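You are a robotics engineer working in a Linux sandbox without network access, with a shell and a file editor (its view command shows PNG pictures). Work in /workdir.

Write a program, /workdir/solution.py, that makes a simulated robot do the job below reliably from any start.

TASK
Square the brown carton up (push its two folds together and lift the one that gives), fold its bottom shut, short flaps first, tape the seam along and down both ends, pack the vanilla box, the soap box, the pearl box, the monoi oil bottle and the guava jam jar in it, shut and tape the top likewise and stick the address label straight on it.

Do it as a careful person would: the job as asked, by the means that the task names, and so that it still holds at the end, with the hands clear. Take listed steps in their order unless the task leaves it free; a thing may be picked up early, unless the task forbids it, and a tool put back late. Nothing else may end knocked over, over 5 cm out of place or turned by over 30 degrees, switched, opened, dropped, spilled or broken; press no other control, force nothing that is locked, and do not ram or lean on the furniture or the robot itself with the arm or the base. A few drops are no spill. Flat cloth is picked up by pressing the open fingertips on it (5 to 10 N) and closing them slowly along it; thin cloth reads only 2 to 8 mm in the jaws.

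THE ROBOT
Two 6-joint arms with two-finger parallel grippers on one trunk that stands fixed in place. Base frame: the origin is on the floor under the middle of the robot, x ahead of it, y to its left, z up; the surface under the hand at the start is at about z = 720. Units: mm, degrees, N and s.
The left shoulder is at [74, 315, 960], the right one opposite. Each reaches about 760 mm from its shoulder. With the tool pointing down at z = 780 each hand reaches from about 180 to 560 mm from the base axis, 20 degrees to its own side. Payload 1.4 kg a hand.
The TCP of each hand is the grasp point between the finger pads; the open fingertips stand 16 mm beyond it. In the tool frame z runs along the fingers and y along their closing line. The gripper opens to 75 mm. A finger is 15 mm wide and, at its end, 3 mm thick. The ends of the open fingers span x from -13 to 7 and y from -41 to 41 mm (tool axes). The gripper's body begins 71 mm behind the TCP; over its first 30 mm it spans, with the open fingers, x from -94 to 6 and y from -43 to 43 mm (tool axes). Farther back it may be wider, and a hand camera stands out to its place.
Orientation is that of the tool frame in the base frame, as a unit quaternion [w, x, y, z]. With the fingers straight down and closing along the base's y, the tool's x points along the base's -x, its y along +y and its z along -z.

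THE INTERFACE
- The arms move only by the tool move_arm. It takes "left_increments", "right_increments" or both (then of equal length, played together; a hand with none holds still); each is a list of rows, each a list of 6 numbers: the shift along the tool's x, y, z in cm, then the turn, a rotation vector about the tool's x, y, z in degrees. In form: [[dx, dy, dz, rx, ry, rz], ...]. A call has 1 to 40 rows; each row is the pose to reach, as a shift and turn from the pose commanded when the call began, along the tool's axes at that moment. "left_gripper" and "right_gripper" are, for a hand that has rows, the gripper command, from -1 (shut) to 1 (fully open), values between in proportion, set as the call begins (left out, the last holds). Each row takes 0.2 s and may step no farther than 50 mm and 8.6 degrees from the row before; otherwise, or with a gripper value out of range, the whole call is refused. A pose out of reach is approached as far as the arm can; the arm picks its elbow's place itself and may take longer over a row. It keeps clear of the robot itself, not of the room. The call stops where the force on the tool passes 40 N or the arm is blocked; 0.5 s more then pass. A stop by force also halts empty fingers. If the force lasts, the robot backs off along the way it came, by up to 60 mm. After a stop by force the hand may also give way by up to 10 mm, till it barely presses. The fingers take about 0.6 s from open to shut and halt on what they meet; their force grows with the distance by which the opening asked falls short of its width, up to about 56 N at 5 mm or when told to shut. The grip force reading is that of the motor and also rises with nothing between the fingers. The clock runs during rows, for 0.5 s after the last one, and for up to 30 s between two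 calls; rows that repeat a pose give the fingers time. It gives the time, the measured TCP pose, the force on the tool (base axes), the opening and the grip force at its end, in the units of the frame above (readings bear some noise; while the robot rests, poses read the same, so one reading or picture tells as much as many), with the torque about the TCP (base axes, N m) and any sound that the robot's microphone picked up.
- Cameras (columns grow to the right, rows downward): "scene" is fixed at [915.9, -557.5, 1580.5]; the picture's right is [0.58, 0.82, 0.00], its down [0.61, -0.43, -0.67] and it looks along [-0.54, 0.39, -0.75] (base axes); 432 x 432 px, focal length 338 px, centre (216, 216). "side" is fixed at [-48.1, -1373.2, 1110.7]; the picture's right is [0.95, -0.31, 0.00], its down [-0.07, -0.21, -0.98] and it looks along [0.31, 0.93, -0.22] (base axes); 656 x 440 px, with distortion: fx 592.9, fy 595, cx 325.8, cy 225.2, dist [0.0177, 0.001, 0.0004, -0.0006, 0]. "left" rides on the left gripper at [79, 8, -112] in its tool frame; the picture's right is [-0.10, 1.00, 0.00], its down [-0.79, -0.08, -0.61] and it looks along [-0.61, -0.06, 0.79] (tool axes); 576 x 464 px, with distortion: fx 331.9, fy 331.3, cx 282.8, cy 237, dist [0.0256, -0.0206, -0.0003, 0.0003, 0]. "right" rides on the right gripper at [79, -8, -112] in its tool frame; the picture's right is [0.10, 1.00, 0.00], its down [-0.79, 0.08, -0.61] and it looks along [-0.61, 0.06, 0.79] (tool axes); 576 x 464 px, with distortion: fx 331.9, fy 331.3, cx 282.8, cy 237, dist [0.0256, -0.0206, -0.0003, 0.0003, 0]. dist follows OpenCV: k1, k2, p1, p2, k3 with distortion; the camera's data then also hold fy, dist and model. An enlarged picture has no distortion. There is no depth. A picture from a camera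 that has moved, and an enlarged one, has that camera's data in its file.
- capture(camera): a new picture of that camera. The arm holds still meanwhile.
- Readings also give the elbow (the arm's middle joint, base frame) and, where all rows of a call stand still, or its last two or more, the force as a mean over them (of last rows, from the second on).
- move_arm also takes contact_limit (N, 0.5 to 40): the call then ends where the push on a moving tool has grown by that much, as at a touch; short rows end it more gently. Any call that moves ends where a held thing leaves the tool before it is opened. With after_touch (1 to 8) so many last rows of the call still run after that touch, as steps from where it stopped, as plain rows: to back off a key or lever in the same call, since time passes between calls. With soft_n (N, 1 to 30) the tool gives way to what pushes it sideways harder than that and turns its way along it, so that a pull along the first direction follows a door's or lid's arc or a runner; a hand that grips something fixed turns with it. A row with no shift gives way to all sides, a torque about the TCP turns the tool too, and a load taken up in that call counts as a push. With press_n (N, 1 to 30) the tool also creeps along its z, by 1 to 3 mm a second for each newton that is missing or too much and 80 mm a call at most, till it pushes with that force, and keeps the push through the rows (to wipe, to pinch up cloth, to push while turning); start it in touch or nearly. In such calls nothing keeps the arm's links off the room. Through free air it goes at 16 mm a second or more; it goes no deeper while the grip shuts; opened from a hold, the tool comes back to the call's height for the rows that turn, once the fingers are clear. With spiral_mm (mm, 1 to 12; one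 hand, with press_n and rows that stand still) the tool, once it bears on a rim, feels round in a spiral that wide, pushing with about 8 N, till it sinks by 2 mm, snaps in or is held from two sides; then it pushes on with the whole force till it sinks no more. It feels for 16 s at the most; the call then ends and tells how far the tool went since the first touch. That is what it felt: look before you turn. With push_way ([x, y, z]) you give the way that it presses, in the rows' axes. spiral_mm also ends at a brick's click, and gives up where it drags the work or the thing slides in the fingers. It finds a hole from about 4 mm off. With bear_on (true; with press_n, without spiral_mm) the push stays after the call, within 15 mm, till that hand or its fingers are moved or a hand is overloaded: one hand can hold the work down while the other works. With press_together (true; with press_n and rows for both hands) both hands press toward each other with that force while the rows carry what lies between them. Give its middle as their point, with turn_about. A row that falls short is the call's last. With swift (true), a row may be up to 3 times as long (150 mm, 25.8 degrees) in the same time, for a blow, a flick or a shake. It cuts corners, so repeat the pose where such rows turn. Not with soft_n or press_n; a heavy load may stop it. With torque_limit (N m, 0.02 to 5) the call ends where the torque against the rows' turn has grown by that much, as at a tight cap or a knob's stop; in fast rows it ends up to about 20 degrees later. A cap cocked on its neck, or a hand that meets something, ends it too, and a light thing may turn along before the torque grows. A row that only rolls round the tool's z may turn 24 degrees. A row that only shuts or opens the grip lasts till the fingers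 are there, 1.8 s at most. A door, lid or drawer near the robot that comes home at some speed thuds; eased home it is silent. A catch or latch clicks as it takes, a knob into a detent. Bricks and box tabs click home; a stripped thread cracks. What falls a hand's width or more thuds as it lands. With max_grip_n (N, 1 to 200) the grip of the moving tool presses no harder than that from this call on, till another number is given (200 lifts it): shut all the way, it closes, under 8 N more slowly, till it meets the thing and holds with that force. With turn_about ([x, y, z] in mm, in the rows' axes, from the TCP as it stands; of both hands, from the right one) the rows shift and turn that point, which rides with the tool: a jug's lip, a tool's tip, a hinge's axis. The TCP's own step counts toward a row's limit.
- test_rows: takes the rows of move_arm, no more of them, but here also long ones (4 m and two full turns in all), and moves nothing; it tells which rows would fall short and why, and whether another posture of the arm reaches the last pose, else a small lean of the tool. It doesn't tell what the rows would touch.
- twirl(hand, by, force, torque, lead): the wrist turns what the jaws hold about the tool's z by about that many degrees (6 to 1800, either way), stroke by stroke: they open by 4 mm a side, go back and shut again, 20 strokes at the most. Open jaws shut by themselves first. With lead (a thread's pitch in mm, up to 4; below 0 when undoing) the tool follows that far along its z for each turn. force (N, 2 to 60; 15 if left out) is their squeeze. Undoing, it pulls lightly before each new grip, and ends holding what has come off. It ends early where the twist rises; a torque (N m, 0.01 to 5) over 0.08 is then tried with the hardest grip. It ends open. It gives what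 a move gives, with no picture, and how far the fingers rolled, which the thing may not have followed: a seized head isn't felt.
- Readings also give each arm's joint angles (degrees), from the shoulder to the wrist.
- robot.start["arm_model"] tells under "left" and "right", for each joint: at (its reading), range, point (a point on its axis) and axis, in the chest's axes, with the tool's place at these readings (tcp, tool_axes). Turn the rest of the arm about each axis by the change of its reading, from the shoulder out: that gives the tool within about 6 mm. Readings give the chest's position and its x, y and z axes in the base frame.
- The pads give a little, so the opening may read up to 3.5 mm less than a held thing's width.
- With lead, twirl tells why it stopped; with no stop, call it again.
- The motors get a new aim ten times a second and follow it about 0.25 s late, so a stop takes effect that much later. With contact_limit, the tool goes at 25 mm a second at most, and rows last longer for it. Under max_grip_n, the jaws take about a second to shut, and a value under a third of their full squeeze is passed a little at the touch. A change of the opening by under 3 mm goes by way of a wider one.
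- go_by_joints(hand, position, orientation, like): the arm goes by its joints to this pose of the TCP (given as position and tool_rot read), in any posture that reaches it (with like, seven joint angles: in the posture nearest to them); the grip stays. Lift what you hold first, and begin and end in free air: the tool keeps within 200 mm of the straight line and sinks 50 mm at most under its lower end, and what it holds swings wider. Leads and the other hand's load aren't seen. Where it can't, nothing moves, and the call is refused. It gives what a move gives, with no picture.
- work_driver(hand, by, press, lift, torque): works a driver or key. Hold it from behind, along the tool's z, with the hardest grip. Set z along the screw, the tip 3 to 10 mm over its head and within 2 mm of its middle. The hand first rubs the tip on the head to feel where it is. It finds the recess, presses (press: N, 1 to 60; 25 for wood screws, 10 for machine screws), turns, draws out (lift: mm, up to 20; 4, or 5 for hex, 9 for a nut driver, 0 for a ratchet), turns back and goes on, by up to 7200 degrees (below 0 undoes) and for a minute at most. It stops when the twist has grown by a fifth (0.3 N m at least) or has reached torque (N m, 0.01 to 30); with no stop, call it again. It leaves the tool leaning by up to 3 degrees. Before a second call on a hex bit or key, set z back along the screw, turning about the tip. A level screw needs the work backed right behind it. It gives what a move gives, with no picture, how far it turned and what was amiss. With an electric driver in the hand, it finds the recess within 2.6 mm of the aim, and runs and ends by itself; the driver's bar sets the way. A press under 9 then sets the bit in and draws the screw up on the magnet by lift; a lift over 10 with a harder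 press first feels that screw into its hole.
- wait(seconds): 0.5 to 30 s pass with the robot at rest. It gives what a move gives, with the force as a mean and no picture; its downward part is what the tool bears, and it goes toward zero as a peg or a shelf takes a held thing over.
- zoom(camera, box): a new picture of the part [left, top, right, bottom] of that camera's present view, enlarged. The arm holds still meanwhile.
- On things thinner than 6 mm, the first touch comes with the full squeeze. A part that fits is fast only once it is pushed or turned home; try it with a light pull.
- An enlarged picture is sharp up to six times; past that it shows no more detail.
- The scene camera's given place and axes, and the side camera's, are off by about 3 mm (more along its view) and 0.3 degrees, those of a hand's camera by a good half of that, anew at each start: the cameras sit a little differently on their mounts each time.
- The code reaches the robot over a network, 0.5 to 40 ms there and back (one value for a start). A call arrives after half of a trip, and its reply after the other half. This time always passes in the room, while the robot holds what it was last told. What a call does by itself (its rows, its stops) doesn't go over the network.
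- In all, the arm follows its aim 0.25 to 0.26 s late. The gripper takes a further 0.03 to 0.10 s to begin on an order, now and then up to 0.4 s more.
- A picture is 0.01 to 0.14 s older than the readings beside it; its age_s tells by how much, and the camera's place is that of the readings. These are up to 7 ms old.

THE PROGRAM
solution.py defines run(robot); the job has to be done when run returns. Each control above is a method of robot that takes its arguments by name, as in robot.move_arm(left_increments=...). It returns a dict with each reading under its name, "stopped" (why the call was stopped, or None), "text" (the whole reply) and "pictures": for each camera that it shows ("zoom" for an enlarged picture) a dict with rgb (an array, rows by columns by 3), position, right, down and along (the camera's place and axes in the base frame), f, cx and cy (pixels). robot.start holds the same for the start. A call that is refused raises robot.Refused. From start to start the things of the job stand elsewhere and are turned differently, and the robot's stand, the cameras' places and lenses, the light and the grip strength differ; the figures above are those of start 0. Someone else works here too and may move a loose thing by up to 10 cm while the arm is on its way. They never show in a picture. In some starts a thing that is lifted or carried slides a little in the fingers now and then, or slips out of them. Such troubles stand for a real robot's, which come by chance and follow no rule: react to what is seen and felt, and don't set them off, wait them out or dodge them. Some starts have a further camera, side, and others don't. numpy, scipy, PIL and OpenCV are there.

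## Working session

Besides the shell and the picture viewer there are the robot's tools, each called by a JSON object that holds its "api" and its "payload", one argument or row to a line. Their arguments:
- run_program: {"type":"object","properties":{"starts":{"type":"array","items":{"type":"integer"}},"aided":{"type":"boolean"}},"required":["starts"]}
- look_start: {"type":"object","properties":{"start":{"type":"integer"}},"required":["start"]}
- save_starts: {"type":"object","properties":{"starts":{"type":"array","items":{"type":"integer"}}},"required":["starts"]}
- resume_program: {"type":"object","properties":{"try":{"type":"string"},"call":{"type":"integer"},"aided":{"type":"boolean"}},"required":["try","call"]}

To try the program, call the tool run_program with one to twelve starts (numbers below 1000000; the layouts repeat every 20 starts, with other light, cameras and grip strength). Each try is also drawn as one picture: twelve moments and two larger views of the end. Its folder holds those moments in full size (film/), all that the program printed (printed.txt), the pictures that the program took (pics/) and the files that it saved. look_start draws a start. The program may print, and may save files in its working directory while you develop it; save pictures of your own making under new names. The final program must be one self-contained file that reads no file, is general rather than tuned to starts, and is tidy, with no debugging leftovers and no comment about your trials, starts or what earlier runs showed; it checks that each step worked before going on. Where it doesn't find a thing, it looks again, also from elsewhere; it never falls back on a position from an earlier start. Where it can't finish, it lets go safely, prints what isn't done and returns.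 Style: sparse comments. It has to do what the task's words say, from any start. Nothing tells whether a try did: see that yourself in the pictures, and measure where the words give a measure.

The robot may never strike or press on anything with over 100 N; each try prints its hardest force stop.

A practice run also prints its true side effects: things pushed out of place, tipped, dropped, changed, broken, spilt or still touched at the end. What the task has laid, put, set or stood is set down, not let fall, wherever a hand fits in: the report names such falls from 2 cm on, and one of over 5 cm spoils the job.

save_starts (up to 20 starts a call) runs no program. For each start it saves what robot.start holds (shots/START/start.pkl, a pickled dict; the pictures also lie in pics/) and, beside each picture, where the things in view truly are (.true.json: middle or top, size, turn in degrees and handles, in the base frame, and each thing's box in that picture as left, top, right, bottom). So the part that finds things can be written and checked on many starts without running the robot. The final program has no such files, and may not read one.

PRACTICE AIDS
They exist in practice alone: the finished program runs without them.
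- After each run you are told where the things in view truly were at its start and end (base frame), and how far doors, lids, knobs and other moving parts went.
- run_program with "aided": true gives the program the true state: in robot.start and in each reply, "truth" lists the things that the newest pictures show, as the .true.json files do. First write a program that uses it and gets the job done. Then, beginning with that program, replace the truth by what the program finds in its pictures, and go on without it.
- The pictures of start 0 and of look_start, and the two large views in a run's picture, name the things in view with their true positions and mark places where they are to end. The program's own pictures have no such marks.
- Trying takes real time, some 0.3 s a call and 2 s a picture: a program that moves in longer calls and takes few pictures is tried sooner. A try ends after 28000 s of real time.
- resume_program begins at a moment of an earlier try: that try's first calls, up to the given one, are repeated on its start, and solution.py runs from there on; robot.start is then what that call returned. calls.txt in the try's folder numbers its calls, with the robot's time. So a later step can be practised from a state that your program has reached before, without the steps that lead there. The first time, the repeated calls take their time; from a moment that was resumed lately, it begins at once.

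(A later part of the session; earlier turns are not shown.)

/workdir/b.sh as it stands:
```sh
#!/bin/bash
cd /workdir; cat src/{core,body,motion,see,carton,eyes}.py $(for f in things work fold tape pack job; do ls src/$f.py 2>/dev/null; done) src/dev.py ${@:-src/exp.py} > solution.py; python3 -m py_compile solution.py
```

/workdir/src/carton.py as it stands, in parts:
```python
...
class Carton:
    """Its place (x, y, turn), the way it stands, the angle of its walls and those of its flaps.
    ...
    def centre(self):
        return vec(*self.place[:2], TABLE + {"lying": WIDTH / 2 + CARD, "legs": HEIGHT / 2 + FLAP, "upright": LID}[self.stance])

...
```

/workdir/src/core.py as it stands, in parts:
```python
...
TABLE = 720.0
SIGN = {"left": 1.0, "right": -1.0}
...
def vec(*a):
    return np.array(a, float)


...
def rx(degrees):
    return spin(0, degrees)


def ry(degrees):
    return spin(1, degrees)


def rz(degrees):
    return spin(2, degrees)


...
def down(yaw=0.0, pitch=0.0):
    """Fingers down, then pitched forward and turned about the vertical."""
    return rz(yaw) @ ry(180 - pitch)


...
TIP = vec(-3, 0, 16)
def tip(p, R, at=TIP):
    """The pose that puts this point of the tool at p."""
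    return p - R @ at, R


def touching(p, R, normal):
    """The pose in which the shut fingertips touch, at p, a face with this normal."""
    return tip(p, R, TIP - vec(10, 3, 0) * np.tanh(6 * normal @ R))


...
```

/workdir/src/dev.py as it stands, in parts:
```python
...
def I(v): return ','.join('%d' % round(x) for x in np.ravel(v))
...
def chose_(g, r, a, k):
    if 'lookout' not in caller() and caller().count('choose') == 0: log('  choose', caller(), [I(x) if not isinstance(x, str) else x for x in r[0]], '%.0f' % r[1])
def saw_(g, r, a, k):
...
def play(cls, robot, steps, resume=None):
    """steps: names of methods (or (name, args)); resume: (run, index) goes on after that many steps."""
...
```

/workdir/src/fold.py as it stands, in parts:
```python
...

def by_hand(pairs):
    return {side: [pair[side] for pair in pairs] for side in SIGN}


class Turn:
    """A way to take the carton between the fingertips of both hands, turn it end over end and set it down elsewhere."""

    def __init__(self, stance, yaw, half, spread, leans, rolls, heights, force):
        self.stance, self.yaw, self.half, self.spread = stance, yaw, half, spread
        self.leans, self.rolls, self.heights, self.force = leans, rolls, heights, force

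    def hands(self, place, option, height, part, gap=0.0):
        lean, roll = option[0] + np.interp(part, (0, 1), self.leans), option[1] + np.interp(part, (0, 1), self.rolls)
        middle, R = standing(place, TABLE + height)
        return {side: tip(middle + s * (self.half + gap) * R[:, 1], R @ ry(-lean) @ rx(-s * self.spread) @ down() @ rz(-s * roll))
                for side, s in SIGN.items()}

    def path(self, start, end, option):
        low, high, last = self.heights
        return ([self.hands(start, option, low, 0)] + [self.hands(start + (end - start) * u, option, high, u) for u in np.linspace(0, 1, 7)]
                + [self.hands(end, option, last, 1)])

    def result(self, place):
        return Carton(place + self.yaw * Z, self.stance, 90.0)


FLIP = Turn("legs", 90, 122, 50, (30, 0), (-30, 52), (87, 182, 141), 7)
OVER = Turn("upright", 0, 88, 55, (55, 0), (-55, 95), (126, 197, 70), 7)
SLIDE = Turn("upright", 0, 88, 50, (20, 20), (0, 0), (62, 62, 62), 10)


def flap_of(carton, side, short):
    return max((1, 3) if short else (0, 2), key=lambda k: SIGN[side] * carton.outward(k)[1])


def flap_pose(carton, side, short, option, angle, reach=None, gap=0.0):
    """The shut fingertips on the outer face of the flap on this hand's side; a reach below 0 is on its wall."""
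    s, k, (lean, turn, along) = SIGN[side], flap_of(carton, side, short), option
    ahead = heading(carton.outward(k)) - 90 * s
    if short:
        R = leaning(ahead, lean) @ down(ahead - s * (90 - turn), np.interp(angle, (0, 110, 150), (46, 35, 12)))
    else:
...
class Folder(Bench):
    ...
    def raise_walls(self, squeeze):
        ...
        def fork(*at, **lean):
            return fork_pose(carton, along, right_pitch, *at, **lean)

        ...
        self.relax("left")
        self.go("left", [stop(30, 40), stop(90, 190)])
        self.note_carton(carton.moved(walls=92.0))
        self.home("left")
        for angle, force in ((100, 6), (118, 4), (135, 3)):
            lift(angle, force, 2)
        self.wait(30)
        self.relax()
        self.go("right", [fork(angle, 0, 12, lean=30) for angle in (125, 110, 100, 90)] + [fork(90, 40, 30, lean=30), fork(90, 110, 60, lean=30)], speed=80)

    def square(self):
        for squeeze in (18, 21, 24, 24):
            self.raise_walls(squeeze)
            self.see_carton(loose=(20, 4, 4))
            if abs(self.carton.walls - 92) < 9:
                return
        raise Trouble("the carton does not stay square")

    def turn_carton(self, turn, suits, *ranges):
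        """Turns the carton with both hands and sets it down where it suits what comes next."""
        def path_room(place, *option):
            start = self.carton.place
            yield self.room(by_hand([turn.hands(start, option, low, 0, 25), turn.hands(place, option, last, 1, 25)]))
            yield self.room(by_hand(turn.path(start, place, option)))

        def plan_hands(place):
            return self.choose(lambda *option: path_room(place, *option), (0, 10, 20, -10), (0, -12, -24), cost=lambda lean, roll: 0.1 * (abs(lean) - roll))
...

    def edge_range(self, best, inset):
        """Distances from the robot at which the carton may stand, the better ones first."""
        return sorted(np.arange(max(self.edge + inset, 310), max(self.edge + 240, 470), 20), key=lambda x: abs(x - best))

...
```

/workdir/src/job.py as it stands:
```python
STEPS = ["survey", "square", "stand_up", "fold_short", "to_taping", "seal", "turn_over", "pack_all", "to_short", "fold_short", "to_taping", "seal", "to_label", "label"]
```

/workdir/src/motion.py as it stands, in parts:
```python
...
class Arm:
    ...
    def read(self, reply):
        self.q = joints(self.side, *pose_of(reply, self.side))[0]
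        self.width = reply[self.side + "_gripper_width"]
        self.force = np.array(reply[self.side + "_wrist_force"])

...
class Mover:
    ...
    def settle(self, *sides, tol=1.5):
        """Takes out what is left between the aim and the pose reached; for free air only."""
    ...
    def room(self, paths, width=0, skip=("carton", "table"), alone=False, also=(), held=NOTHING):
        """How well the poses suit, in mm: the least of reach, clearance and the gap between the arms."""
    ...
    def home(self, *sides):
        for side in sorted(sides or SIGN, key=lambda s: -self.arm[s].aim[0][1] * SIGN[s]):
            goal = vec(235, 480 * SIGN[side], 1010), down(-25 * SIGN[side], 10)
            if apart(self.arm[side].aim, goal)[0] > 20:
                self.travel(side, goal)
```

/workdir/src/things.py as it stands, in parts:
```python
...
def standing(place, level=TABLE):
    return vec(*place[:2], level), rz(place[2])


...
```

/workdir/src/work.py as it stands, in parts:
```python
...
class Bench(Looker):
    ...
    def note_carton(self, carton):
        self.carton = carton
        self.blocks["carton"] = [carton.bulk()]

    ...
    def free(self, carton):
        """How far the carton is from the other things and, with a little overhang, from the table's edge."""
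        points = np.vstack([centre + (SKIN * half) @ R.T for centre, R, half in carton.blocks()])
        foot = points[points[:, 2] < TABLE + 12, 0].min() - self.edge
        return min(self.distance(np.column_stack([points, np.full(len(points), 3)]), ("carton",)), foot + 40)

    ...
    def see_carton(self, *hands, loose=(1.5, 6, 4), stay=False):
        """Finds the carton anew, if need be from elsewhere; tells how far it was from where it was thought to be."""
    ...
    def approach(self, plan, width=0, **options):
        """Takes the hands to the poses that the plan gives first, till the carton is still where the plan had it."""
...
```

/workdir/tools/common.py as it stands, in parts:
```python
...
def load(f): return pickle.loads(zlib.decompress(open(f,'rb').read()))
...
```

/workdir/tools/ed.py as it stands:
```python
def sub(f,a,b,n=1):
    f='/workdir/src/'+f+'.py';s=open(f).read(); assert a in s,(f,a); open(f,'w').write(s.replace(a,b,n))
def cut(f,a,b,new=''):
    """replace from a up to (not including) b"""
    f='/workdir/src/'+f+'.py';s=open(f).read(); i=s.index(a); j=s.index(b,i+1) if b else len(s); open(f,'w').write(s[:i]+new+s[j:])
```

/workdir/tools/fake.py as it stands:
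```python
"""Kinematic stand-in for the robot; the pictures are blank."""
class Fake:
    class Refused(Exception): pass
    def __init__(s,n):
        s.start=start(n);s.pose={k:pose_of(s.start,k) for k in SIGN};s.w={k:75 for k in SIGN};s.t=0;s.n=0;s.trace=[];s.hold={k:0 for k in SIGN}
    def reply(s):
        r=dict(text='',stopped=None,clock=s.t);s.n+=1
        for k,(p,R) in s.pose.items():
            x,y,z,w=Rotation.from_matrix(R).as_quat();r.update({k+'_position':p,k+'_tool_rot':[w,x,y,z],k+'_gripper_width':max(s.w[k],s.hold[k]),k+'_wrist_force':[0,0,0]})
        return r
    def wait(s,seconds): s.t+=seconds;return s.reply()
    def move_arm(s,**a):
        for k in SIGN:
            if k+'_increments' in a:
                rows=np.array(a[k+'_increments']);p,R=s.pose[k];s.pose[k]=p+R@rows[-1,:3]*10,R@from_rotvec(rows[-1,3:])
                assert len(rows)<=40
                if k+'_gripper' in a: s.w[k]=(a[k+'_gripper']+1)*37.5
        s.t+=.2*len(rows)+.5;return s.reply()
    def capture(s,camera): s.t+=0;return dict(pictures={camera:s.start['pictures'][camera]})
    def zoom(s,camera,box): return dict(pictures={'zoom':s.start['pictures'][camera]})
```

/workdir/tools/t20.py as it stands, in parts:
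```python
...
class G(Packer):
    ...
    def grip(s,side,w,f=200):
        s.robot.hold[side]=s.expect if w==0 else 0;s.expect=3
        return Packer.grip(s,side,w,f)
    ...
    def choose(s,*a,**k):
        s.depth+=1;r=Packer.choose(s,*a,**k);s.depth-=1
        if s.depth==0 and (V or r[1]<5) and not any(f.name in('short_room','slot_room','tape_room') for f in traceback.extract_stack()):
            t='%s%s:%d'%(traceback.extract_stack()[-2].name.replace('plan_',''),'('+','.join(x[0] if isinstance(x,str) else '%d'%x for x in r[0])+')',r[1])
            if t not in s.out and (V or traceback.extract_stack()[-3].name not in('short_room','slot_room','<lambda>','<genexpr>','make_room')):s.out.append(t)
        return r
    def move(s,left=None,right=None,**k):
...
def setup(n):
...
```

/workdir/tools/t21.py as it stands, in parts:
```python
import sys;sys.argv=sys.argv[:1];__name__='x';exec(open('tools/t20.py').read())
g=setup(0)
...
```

```bash
cd /workdir && cut -c1-330 /tmp/feas.txt | grep -v '^   t[0-9]' | grep -E '^#|square|stand_up|pack_all|TROUBLE|REACH|GAP|seal|label' | cut -c1-260
```

```text
# 0 edge 223 405,35,0 ?tape420,-377,9 0.37
   pack_all 403,100,-30 cpu5 drag398,30,-105:66 drag403,100,-30:80
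   to_label 433,40,-15 cpu0 label(-12,90):4
# 1 edge 176 355,-15,0 ?tape373,-425,10 0.33
   square 325,-172,0 cpu4 slide-30,-25
   pack_all 400,-30,-100 cpu8 drag400,-30,-100:89
   to_label 430,40,-5 cpu0 label(-12,90):-1
# 2 edge 224 361,122,14 ?tape405,-266,1 0.30
   square 393,-7,14 cpu0 REACH raise_walls r -8
   stand_up 404,0,90 cpu2 REACH travel r -4
   pack_all 404,100,-30 cpu6 drag379,50,-110:29 drag404,100,-30:72
   to_label 434,40,-15 cpu1 label(0,90):-4
# 3 edge 370 491,6,3 ?tape586,-360,19 0.60
   pack_all 490,60,-30 cpu7 pack(46,0):-53 restage vani415,-330,-4 drag485,10,-105:65 drag490,60,-30:55 pack(34,-6):-4 restage pear415,280,-4 pack(10,0):0 restage mono415,330,-132
# 4 edge 324 505,-15,0 ?tape528,-416,10 0.38
   pack_all 444,20,-30 cpu12 pack(46,0):-81 restage(47,-25):-73 pick(180):-73 REACH travel r -16 REACH pick r -15 REACH settle r -15 REACH settle r -15 REACH pick r -15 REACH settle r -15 REACH settle r -15 REACH pick r -16 REACH restage r -19 restage vani369,
   to_label 434,40,-5 cpu1 label(-12,90):4
# 5 edge 218 425,64,1 ?tape433,-395,18 0.44
   pack_all 398,100,-30 cpu9 drag403,30,-105:56 drag398,100,-30:79 pack(46,-14):-4 restage soap338,530,-140 pack(34,-6):-10 restage(30,0):-1 pick(180):-1 restage pear298,530,223
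   to_taping 428,-100,15 cpu3 drag428,-100,15:16 REACH travel r 0
   to_label 428,40,-5 cpu1 label(-12,90):4
# 6 edge 272 456,64,2 ?tape510,-305,7 0.48
   square 485,-44,2 cpu6 slide25,25
   pack_all 392,100,-30 cpu5 drag397,30,-105:60 drag392,100,-30:80
   to_label 422,40,-15 cpu0 label(-12,90):1
# 7 edge 318 509,110,3 ?tape550,-389,22 0.50
   square 488,-50,3 cpu2 slide-30,-25 REACH raise_walls r -18
   stand_up 418,0,90 cpu3 REACH travel r -13
   pack_all 438,100,-30 cpu14 pack(46,12):-85 restage(47,0):-87 pick(0):-87 REACH travel r -22 REACH pick r -18 REACH settle r -17 REACH settle r -17 REACH pick r -17 REACH settle r -17 REACH settle r -17 REACH pick r -18 REACH restage r -22 restage vani363,-3
   to_label 428,40,-5 cpu1 label(-12,90):2
# 8 edge 368 493,56,2 ?tape643,-309,6 0.56
   square 499,-102,2 cpu7 make_room(0,-25):4 slide0,-25 make_room(0,0):4 squaring(25,0,15,110):4 REACH raise_walls l 0 REACH raise_walls r -1
   pack_all 488,100,-20 cpu9 drag483,30,-105:34 drag488,100,-20:55 pack(4,0):-15 restage(47,0):-8 pick(-224):-8 restage mono413,330,-132
# 9 edge 214 396,164,23 ?tape434,-241,11 0.39
   square 448,42,23 cpu0 REACH raise_walls r -11
   stand_up 394,0,90 cpu2 REACH travel r -3
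   pack_all 394,100,-30 cpu9 drag389,50,-110:12 REACH travel r -2 drag394,100,-30:69
# 10 edge 319 505,35,0 ?tape526,-364,11 0.50
   pack_all 439,100,-20 cpu11 pack(46,12):-49 restage(40,0):-50 pick(180):-50 REACH travel r -8 REACH pick r -3 REACH settle r -2 REACH settle r -2 REACH pick r -2 REACH settle r -2 REACH settle r -2 REACH pick r -3 REACH restage r -7 restage vani364,-330,170 
   to_label 429,40,-5 cpu0 label(-12,90):4
# 11 edge 210 377,29,-4 ?tape501,-371,5 0.27
   pack_all 390,100,-30 cpu6 drag395,30,-105:62 drag390,100,-30:81 pack(34,-6):-15 restage(10,0):-2 pick(0):-2 restage soap290,430,60
   seal 400,-60,25 cpu2 beside(-12,46):2 GAP roll 15
   to_label 420,40,-5 cpu0 label(-12,90):-2
# 12 edge 310 526,164,4 ?tape567,-239,2 0.40
   pack_all 430,100,-30 cpu6 drag425,50,-110:23 drag430,100,-30:61 pack(10,0):-170 restage mono355,330,19
   to_label 420,40,-5 cpu1 label(-12,90):0
# 13 edge 263 489,162,-2
   pack_all 403,100,-30 cpu6 drag398,50,-105:29 drag403,100,-30:77 pack(34,-6):0 restage soap308,380,47 pack(10,0):-83 restage guav308,330,-23
   to_label 433,40,-15 cpu0 label(0,90):-4
# 14 edge 222 405,135,0 ?tape423,-267,10 0.36
   pack_all 402,100,-30 cpu7 drag397,70,-110:19 drag402,100,-30:64 pack(34,-6):-3 restage soap267,480,251 pack(34,-6):-5 restage pear267,430,152
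   to_taping 412,-60,25 cpu3 drag412,-60,25:12 REACH travel r -2
   to_label 432,40,-15 cpu0 label(-12,90):-1
# 15 edge 214 347,112,8 ?tape444,-244,7 0.40
   pack_all 394,100,-30 cpu7 drag389,50,-110:12 REACH travel r -2 drag394,100,-30:69
   to_label 424,40,-5 cpu0 label(-12,90):4
# 16 edge 265 419,83,15
   square 446,-19,15 cpu5 make_room(0,25):3 slide0,25 make_room(0,0):3 squaring(-45,30,0,110):3 REACH raise_walls r -23
   stand_up 405,0,90 cpu1 REACH travel r -17
   pack_all 405,100,-30 cpu7 drag390,30,-105:77 drag405,100,-30:82 pack(34,-6):-24 restage(20,0):-11 pick(0):-11 restage soap310,530,73
   to_label 435,40,-15 cpu10 label(0,90):-6 plan(435,40,-15):4 hands(0,0):4
# 17 edge 278 455,85,0
   pack_all 398,60,-30 cpu8 drag403,30,-105:20 drag398,60,-30:79 pack(40,-6):-10 restage(20,0):-4 pick(90):-4 restage pear398,330,-85
   to_taping 428,-100,15 cpu2 drag428,-100,15:16 REACH travel r 0
   to_label 428,40,-15 cpu1 label(-12,90):4
# 18 edge 232 417,116,-21
   square 368,-13,-21 cpu1 REACH raise_walls l 0
   pack_all 392,100,-30 cpu6 drag397,70,-105:35 drag392,100,-30:74 pack(34,-6):-4 restage(10,0):0 pick(0):0 restage soap352,430,24
   to_label 422,40,-15 cpu10 label(12,90):-53 plan(422,40,-15):4 hands(-10,0):4
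# 19 edge 324 520,117,10 ?tape601,-307,-3 0.62
   square 552,-62,10 cpu3 slide0,-50
   pack_all 444,100,-20 cpu7 drag439,30,-100:38 drag444,100,-20:79 pack(34,-6):-7 restage soap369,480,210
   to_label 434,40,-5 cpu1 label(-12,90):4
```

```bash
cd /workdir && export OMP_NUM_THREADS=1 && cat > tools/t22.py <<'E'
exec(open('tools/t21.py').read())
S={}
for n in range(20):
    g=setup(n);g.square();g.home();S[n]=(g.carton.place,g.edge,g.blocks,g.places)
pickle.dump(S,open('tools/sq.pkl','wb'))
E
time python3 tools/t22.py
cat > tools/t23.py <<'E'
exec(open('tools/t21.py').read())
S=pickle.load(open('tools/sq.pkl','rb'))
def hands(place,side,sp,L,roll,opt,height,part,gap=0,dz=0,da=0):
    middle,R=standing(place,TABLE+height);out={}
    middle=middle+R@ry(90*part)@vec(da,0,dz)
    for sd,s in SIGN.items():
        if sd==side:
            A=R@ry(90*part-L)@rx(-s*sp)@down()@rz(-s*roll);out[sd]=touching(middle+s*(123.5+gap)*R[:,1],A,s*R[:,1])
        else:
            A=R@ry(30*part-30-opt[0])@rx(-s*opt[2])@down()@rz(-s*(opt[1]-30+82*part));out[sd]=tip(middle+s*(122+gap)*R[:,1],A)
    return out
for n,(pl,edge,blocks,places) in S.items():
    g.blocks=dict(blocks);g.edge=edge;g.places=places;res=[]
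    for side in SIGN:
      for roll in (90,-90):
        best=[]
        for sp,L,dz in itertools.product((45,55,65),(45,60,75,90),(0,25)):
            r0=g.room({side:[hands(pl,side,sp,L,roll,(0,0,50),87,0,gp,dz)[side] for gp in(0,25)]},60,alone=True)
            best.append((r0,sp,L,dz))
        out=[]
        for r0,sp,L,dz in sorted(best,reverse=True)[:12]:
            for x,y,t in itertools.product((max(400,edge+100),max(370,edge+100)),(0,-60*SIGN[side],60*SIGN[side]),(0,12*SIGN[side])):
                e=vec(x,y,t)
                P=[hands(pl+(e-pl)*u,side,sp,L,roll,(0,0,50),182,u,0,dz)[side] for u in(0,.33,.66,1)]+[hands(e,side,sp,L,roll,(0,0,50),141,1,gp,dz)[side] for gp in (0,25)]
                out.append((min(r0,g.room({side:P},60,alone=True)),sp,L,dz,x,y,t))
        res.append('%s%+d %s'%(side[0],roll,I(max(out))))
    print(n,I(pl),' | '.join(res),flush=True)
E
time python3 tools/t23.py
```

```text
0 405,-99,0 l+90 29,55,60,25,400,60,12 | l-90 61,45,45,0,370,-60,12 | r+90 10,45,45,25,400,0,-12 | r-90 32,45,45,25,370,60,-12
1 325,-172,0 l+90 0,45,60,25,400,60,12 | l-90 45,45,45,25,370,-60,12 | r+90 15,45,45,25,400,0,-12 | r-90 -24,55,90,0,400,60,0
2 393,-7,14 l+90 19,55,45,25,370,60,12 | l-90 12,45,45,25,400,-60,12 | r+90 1,45,45,25,400,0,-12 | r-90 33,45,45,25,370,60,-12
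3 498,-127,3 l+90 27,65,75,25,470,60,12 | l-90 56,45,60,0,470,-60,12 | r+90 10,45,60,25,470,0,-12 | r-90 34,45,75,25,470,60,-12
4 505,-149,0 l+90 29,45,75,25,424,60,12 | l-90 66,45,60,25,424,-60,12 | r+90 11,45,45,25,424,0,-12 | r-90 33,45,75,25,424,60,0
5 427,-70,1 l+90 38,55,60,25,400,60,12 | l-90 55,55,45,25,400,-60,12 | r+90 2,45,45,25,400,0,-12 | r-90 45,45,45,25,370,60,-12
6 485,-44,2 l+90 10,45,45,25,400,0,12 | l-90 33,45,45,25,372,-60,12 | r+90 14,45,45,25,400,0,-12 | r-90 44,45,45,25,372,60,-12
7 488,-50,3 l+90 32,55,60,25,418,-60,0 | l-90 42,55,60,25,418,0,12 | r+90 25,45,45,0,418,0,-12 | r-90 56,45,60,25,418,60,-12
8 499,-102,2 l+90 18,45,75,25,468,60,12 | l-90 28,45,60,25,468,-60,12 | r+90 10,45,60,25,468,0,-12 | r-90 41,45,60,25,468,60,-12
9 448,42,23 l+90 19,55,45,25,370,60,12 | l-90 19,45,45,25,400,-60,12 | r+90 7,45,60,25,400,60,0 | r-90 30,45,45,25,370,60,-12
10 505,-100,0 l+90 32,45,60,0,419,60,12 | l-90 68,45,60,25,419,-60,12 | r+90 13,45,45,25,419,0,-12 | r-90 41,45,60,25,419,60,-12
11 368,-104,-4 l+90 25,45,60,25,400,60,12 | l-90 55,55,45,25,400,-60,12 | r+90 28,45,45,25,370,0,-12 | r-90 21,45,45,25,400,60,-12
12 535,28,4 l+90 47,65,75,25,410,0,0 | l-90 74,45,60,25,410,-60,12 | r+90 13,45,45,25,410,0,-12 | r-90 44,45,60,25,410,60,-12
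13 484,28,-2 l+90 55,55,60,25,370,60,12 | l-90 71,45,60,25,400,-60,12 | r+90 15,45,45,25,400,0,-12 | r-90 56,45,60,25,400,60,-12
14 405,3,0 l+90 42,55,60,25,400,60,12 | l-90 54,55,45,25,400,-60,12 | r+90 13,45,45,25,400,0,-12 | r-90 45,45,45,25,370,60,-12
15 365,-19,8 l+90 24,55,45,25,370,-60,0 | l-90 13,65,45,25,400,0,12 | r+90 14,45,45,25,400,0,-12 | r-90 45,45,45,25,370,60,-12
16 446,-19,15 l+90 14,45,45,0,370,60,12 | l-90 41,45,45,25,370,-60,12 | r+90 1,45,45,25,400,0,-12 | r-90 28,45,45,25,400,60,-12
17 455,-49,0 l+90 49,55,60,25,400,60,12 | l-90 57,45,45,0,378,-60,12 | r+90 14,45,45,25,400,0,-12 | r-90 45,45,60,25,400,60,-12
18 368,-13,-21 l+90 45,45,60,0,400,60,12 | l-90 34,45,60,25,400,0,12 | r+90 -59,45,45,25,400,60,0 | r-90 -42,45,45,25,400,60,-12
19 552,-62,10 l+90 24,45,60,25,424,60,12 | l-90 44,45,60,25,424,-60,12 | r+90 5,45,45,25,424,0,-12 | r-90 35,45,60,25,424,60,-12
real	1m7.910s
user	1m6.712s
sys	0m1.906s

real	0m54.450s
user	0m54.076s
sys	0m0.304s
```

```bash
cd /workdir && export OMP_NUM_THREADS=1
python3 - <<'E'
exec(open('tools/ed.py').read())
cut('fold','def by_hand(pairs)','def flap_of','''class Turn:
    """A way to take the carton between the fingertips of both hands, turn it end over end and set it down elsewhere.

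    A grip is the opening, how far the hand slants toward the wall, and its lean and its roll at the start and at the end.
    """

    def __init__(self, stance, yaw, half, heights, ahead, force, pairs):
        self.stance, self.yaw, self.half, self.heights, self.ahead, self.force, self.pairs = stance, yaw, half, heights, ahead, force, pairs

    def hand(self, side, place, grip, height, part, gap=0.0):
        width, slant, leans, rolls = grip
        s, (middle, R) = SIGN[side], standing(place, TABLE + height)
        point = middle + R @ vec(self.ahead * part, s * (self.half + gap), 0)
        axes = R @ ry(-np.interp(part, (0, 1), leans)) @ rx(-s * slant) @ down() @ rz(-s * np.interp(part, (0, 1), rolls))
        return touching(point, axes, s * R[:, 1]) if width else tip(point, axes)

    def path(self, side, start, end, grip):
        low, high, last = self.heights
        return ([self.hand(side, start, grip, low, 0, gap) for gap in (15, 0)]
                + [self.hand(side, start + (end - start) * u, grip, min(high, low + 50 + 150 * u), u) for u in np.linspace(0, 1, 7)]
                + [self.hand(side, end, grip, min(last + up, max(high, last + up * (gap > 0))), 1, gap) for up, gap in ((20, 0), (0, 0), (0, 20), (30, 50))])

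    def result(self, place):
        return Carton(place + self.yaw * Z, self.stance, 90.0)


# The open hand turns with the wall and keeps the tube from shearing; the shut one is its pivot
SPANNING = [(60, slant, (lean, lean - 90), (roll, roll)) for roll in (-90, 90) for slant in (58, 68) for lean in (55, 45, 65, 75)]
PIVOTING = [(0, slant, (lean, lean), (-20, -20)) for slant in (45, 35) for lean in (20, 35, 5)]
ROLLING = [(0, 55, (55 + lean, lean), (roll - 55, roll + 95)) for lean in (0, 10, 20, -10) for roll in (0, -12, -24)]
PUSHING = [(0, 50, (lean, lean), (0, 0)) for lean in (20, 30, 40, 10)]
FLIP = Turn("legs", 90, 123, (112, 199, 141), 25, 7, [(SPANNING, PIVOTING), (PIVOTING, SPANNING)])
OVER = Turn("upright", 0, 88, (126, 197, 70), 0, 7, [(ROLLING, ROLLING)])
SLIDE = Turn("upright", 0, 88, (62, 62, 62), 0, 10, [(PUSHING, PUSHING)])


''')
cut('fold','    def turn_carton','    def edge_range','''    def plan_turn(self, turn, place):
        """The grip of each hand for taking the carton there, and the room that leaves."""
        def best(side, grips):
            return self.choose(lambda grip: self.room({side: turn.path(side, self.carton.place, place, grip)}, grip[0], alone=True), grips, enough=25)

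        plans = max(([best(side, grips) for side, grips in zip(SIGN, pair)] for pair in turn.pairs), key=lambda plans: min(room for _, room in plans))
        return {side: plan[0][0] for side, plan in zip(SIGN, plans)}, min(room for _, room in plans)

    def turn_carton(self, turn, suits, *ranges):
        """Turns the carton with both hands and sets it down where it suits what comes next."""
        def score(*place):
            yield self.free(turn.result(vec(*place)))
            yield self.plan_turn(turn, vec(*place))[1] - 5
            yield from suits(turn.result(vec(*place)))

        def plan():
            place = vec(*self.choose(score, *ranges)[0])
            grips = self.plan_turn(turn, place)[0]
            widths.update({side: grip[0] for side, grip in grips.items()})
            return {side: turn.hand(side, self.carton.place, grip, turn.heights[0] + 40, 0, 45) for side, grip in grips.items()}, (place, grips)

        def follow(part, yaw=None, **options):
            for side, s in SIGN.items():
                self.arm[side].push = None if yaw is None else (rz(yaw) @ Y * -s * turn.force, TIP)
            self.move(**{side: path[part] for side, path in paths.items()}, **options)

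        widths = {}
        place, grips = self.approach(plan, widths)
        start = self.carton.place
        paths = {side: turn.path(side, start, place, grip) for side, grip in grips.items()}
        follow(0)
        self.settle("left", "right")
        follow(1, speed=30)
        follow(1, start[2], hold=2)
        follow(2, start[2], speed=60)
        follow(slice(3, 6), (2 * start[2] + place[2]) / 3, speed=80, turn=25)
        follow(slice(6, 10), place[2], speed=80, turn=25)
        follow(10, place[2], speed=30, hold=1)
        follow(slice(11, 13), speed=60)
        self.note_carton(turn.result(place))

    def stand_up(self):
        """Stands the carton on its top flaps, bottom up."""
        self.turn_carton(FLIP, self.short_room, self.edge_range(390, 100), (0, 30, -30, 60, -60), (0, 10, -10))
        self.see_carton(loose=(4, 8, 4))

''')
sub('fold','''[fork(90, 40, 30, lean=30), fork(90, 110, 60, lean=30)], speed=80)''','''[fork(90, 15, 40, lean=30)], speed=80)
        self.home("right")''')
E
cat > tools/t24.py <<'E'
exec(open('tools/t21.py').read())
S=pickle.load(open('tools/sq.pkl','rb'))
for n,(pl,edge,blocks,places) in S.items():
    g=setup(n);g.note_carton(Carton(pl,'lying',92.));t=time.time();g.out=[]
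    old=g.plan_turn;last=[]
    def pt(*a): r=old(*a);last[:]=r;return r
    g.plan_turn=pt
    g.stand_up();print(n,I(pl),'->',I(g.carton.place),last[0]['left'],last[0]['right'],'%d'%last[1],'cpu%d'%(time.time()-t),*g.out,flush=True)
E
python3 tools/t24.py
```

```text
Traceback (most recent call last):
  File "/workdir/tools/t24.py", line 8, in <module>
    g.stand_up();print(n,I(pl),'->',I(g.carton.place),last[0]['left'],last[0]['right'],'%d'%last[1],'cpu%d'%(time.time()-t),*g.out,flush=True)
    ~~~~~~~~~~^^
  File "fold.py", line 233, in stand_up
  File "fold.py", line 217, in turn_carton
  File "work.py", line 69, in approach
  File "fold.py", line 207, in plan
  File "/workdir/tools/t24.py", line 6, in pt
    def pt(*a): r=old(*a);last[:]=r;return r
                  ~~~^^^^
  File "fold.py", line 195, in plan_turn
  File "fold.py", line 195, in <genexpr>
  File "fold.py", line 193, in best
  File "<string>", line 22, in choose
  File "<string>", line 22, in <genexpr>
TypeError: not all arguments converted during string formatting
```

```bash
cd /workdir && export OMP_NUM_THREADS=1 && python3 - <<'E'
s=open('tools/t20.py').read()
s=s.replace("x[0] if isinstance(x,str) else '%d'%x for x in r[0]","x[0] if isinstance(x,str) else str(x).replace(' ','') if isinstance(x,tuple) else '%d'%x for x in r[0]")
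s=s.replace("'tape_room') for f","'tape_room','plan_turn') for f")
open('tools/t20.py','w').write(s)
s=open('src/dev.py').read()
s=s.replace("[I(x) if not isinstance(x, str) else x for x in r[0]]","[I(x) if not isinstance(x, (str, tuple)) else x for x in r[0]]")
open('src/dev.py','w').write(s)
E
python3 tools/t24.py
```

```text
0 405,-99,0 -> 383,0,100 (60, 58, (55, -35), (-90, -90)) (0, 45, (20, 20), (-20, -20)) 34 cpu0
1 325,-172,0 -> 370,0,100 (60, 68, (45, -45), (-90, -90)) (0, 45, (20, 20), (-20, -20)) 17 cpu1
2 393,-7,14 -> 384,0,80 (0, 45, (20, 20), (-20, -20)) (60, 58, (55, -35), (-90, -90)) 15 cpu5 REACH travel r -6
3 498,-127,3 -> 470,0,100 (60, 58, (65, -25), (-90, -90)) (0, 45, (20, 20), (-20, -20)) 37 cpu0
4 505,-149,0 -> 424,0,90 (60, 58, (75, -15), (-90, -90)) (0, 45, (20, 20), (-20, -20)) 21 cpu0
5 427,-70,1 -> 398,0,90 (60, 58, (65, -25), (90, 90)) (0, 45, (20, 20), (-20, -20)) 21 cpu1
6 485,-44,2 -> 392,0,90 (0, 45, (20, 20), (-20, -20)) (60, 58, (75, -15), (-90, -90)) 18 cpu0
7 488,-50,3 -> 418,0,90 (0, 45, (20, 20), (-20, -20)) (60, 58, (75, -15), (-90, -90)) 29 cpu0
8 499,-102,2 -> 468,0,100 (60, 68, (65, -25), (-90, -90)) (0, 45, (20, 20), (-20, -20)) 17 cpu0
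9 448,42,23 -> 394,-30,100 (60, 58, (45, -45), (-90, -90)) (0, 45, (20, 20), (-20, -20)) 18 cpu2
10 505,-100,0 -> 419,0,90 (0, 45, (20, 20), (-20, -20)) (60, 58, (75, -15), (-90, -90)) 27 cpu0
11 368,-104,-4 -> 390,0,90 (0, 45, (20, 20), (-20, -20)) (60, 58, (75, -15), (90, 90)) 21 cpu0
12 535,28,4 -> 410,0,90 (0, 45, (20, 20), (-20, -20)) (60, 58, (75, -15), (-90, -90)) 30 cpu0
13 484,28,-2 -> 383,0,90 (60, 68, (75, -15), (-90, -90)) (0, 45, (20, 20), (-20, -20)) 32 cpu0
14 405,3,0 -> 382,0,90 (60, 58, (65, -25), (90, 90)) (0, 45, (20, 20), (-20, -20)) 27 cpu0
15 365,-19,8 -> 394,0,100 (60, 58, (45, -45), (90, 90)) (0, 45, (20, 20), (-20, -20)) 20 cpu1
16 446,-19,15 -> 385,0,100 (60, 68, (45, -45), (-90, -90)) (0, 45, (20, 20), (-20, -20)) 16 cpu2
17 455,-49,0 -> 398,0,90 (60, 68, (75, -15), (90, 90)) (0, 45, (20, 20), (-20, -20)) 24 cpu1
18 368,-13,-21 -> 392,0,90 (60, 58, (75, -15), (-90, -90)) (0, 35, (5, 5), (-20, -20)) 22 cpu1 REACH travel l -6
19 552,-62,10 -> 424,0,90 (0, 45, (20, 20), (-20, -20)) (60, 58, (75, -15), (-90, -90)) 26 cpu0
```

```bash
cd /workdir && export OMP_NUM_THREADS=1 && python3 - <<'E'
exec(open('tools/ed.py').read())
sub('fold','([self.hand(side, start, grip, low, 0, gap) for gap in (15, 0)]','([self.hand(side, start, grip, low + up, 0, gap) for up, gap in ((30, 35), (0, 15), (0, 0))]')
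sub('fold','''{side: turn.hand(side, self.carton.place, grip, turn.heights[0] + 40, 0, 45) for side''','''{side: turn.path(side, self.carton.place, place, grip)[0] for side''')
cut('fold','        follow(0)','        self.note_carton(turn.result(place))','''        follow(1)
        self.settle("left", "right")
        follow(2, speed=30)
        follow(2, start[2], hold=2)
        follow(3, start[2], speed=60)
        follow(slice(4, 7), (2 * start[2] + place[2]) / 3, speed=80, turn=25)
        follow(slice(7, 11), place[2], speed=80, turn=25)
        follow(11, place[2], speed=30, hold=1)
        follow(slice(12, 14), speed=60)
''')
E
python3 tools/t24.py | cut -c1-140 | awk '{print $1,$2,$4,$(NF-1),$NF}' | paste -sd' ' ; cat > src/exp.py <<'E'
def run(robot):
    g=play(Packer,robot,STEPS[:5],resume=('045_start0',2))
E
./b.sh
```

```text
0 405,-99,0 383,0,100 34 cpu0 1 325,-172,0 370,0,100 17 cpu1 2 393,-7,14 344,30,100 16 cpu10 3 498,-127,3 470,0,100 37 cpu1 4 505,-149,0 424,0,90 21 cpu0 5 427,-70,1 398,0,90 21 cpu1 6 485,-44,2 392,0,90 18 cpu0 7 488,-50,3 418,0,90 29 cpu0 8 499,-102,2 468,0,100 17 cpu1 9 448,42,23 354,30,100 15 cpu12 10 505,-100,0 419,0,90 27 cpu0 11 368,-104,-4 390,0,90 20 cpu0 12 535,28,4 410,0,90 30 cpu0 13 484,28,-2 383,0,90 27 cpu0 14 405,3,0 382,0,90 27 cpu0 15 365,-19,8 394,0,100 20 cpu0 16 446,-19,15 385,0,100 16 cpu2 17 455,-49,0 398,0,90 24 cpu0 18 368,-13,-21 392,0,90 23 cpu0 19 552,-62,10 424,0,100 34 cpu0
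```

{"api": "resume_program", "payload": {
  "try": "045_start0",
  "call": 77,
  "aided": true
}}

```text
start 0: the program ran to its end; ended at 408 s after 112 calls; force stops 0; side effects: none; picture: runs/046_start0/film.png
truly, at the start (base frame, mm): brown carton middle [405.0, 35.0, 722.0], turned -90.0 degrees; vanilla box middle [488.0, -574.0, 733.0], turned 179.0 degrees; brown carton inside top [355.0, 35.0, 808.0], turned -90.0 degrees; soap box middle [349.0, 301.0, 734.0], turned -39.0 degrees; pearl box middle [313.0, 402.0, 737.0], turned 36.0 degrees; monoi oil bottle middle [242.0, 315.0, 759.0], turned 64.0 degrees; guava jam jar middle [444.0, 419.0, 753.0], turned -56.0 degrees; address label middle [565.0, 295.0, 795.0], turned -90.0 degrees; brown carton back bottom flap middle [306.0, -135.0, 732.0], turned to 0.0 degrees (shut 90.0, open 0.0); brown carton front bottom flap middle [306.0, 35.0, 722.0], turned to 0.0 degrees (shut 90.0, open 0.0); brown carton right bottom flap middle [310.0, -170.0, 725.0], turned to -0.0 degrees (shut 90.0, open 0.0); brown carton left bottom flap middle [310.0, 70.0, 729.0], turned to 0.0 degrees (shut 90.0, open 0.0); brown carton back wall middle [405.0, -135.0, 732.0], turned to 178.0 degrees (shut 90.0, open 0.0); brown carton right wall middle [405.0, -170.0, 725.0], turned to 2.0 degrees (shut 90.0, open 0.0); brown carton left wall middle [405.0, 70.0, 729.0], turned to 2.0 degrees (shut 90.0, open 0.0); brown carton back top flap middle [504.0, -135.0, 732.0], turned to 0.0 degrees (shut 90.0, open 0.0)
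truly, at the end (base frame, mm): brown carton middle [433.0, -10.0, 861.0], turned -176.0 degrees; vanilla box middle [488.0, -574.0, 733.0], turned 179.0 degrees; brown carton inside top [440.0, -96.0, 911.0], turned -176.0 degrees; soap box middle [349.0, 301.0, 734.0], turned -39.0 degrees; pearl box middle [313.0, 402.0, 737.0], turned 36.0 degrees; monoi oil bottle middle [242.0, 315.0, 759.0], turned 64.0 degrees; guava jam jar middle [444.0, 419.0, 753.0], turned -56.0 degrees; address label middle [565.0, 295.0, 795.0], turned -90.0 degrees; brown carton front bottom flap middle [433.0, -10.0, 960.0], turned to 0.6 degrees (shut 90.0, open 0.0); brown carton left bottom flap middle [519.0, -88.0, 931.0], turned to 65.8 degrees (shut 90.0, open 0.0); brown carton right bottom flap middle [358.0, -104.0, 921.0], turned to 80.3 degrees (shut 90.0, open 0.0); brown carton back bottom flap middle [440.0, -183.0, 960.0], turned to 0.0 degrees (shut 90.0, open 0.0); brown carton right wall middle [315.0, -106.0, 861.0], turned to 87.8 degrees (shut 90.0, open 0.0); brown carton left wall middle [558.0, -87.0, 861.0], turned to 87.8 degrees (shut 90.0, open 0.0); brown carton back wall middle [440.0, -183.0, 861.0], turned to 92.2 degrees (shut 90.0, open 0.0); brown carton front top flap middle [433.0, -10.0, 763.0], turned to 1.0 degrees (shut 90.0, open 0.0)
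truly, parts that move: brown carton back bottom flap turns from 90 (shut) to 0 (open) degrees: 0 at the start, 0 to 0 on the way, 0 at the end; brown carton front bottom flap turns from 90 (shut) to 0 (open) degrees: 0 at the start, -3 to 0.6 on the way, 0.6 at the end; brown carton right bottom flap turns from 90 (shut) to 0 (open) degrees: -0 at the start, -0 to 132.9 on the way, 80.3 at the end; brown carton left bottom flap turns from 90 (shut) to 0 (open) degrees: 0 at the start, 0 to 114.9 on the way, 65.8 at the end; brown carton back wall turns from 90 (shut) to 0 (open) degrees: 178 at the start, 45 to 178 on the way, 92.2 at the end; brown carton right wall turns from 90 (shut) to 0 (open) degrees: 2 at the start, 2 to 135 on the way, 87.8 at the end; brown carton left wall turns from 90 (shut) to 0 (open) degrees: 2 at the start, 2 to 135 on the way, 87.8 at the end; brown carton back top flap turns from 90 (shut) to 0 (open) degrees: 0 at the start, 0 to 0.5 on the way, 0.5 at the end
```

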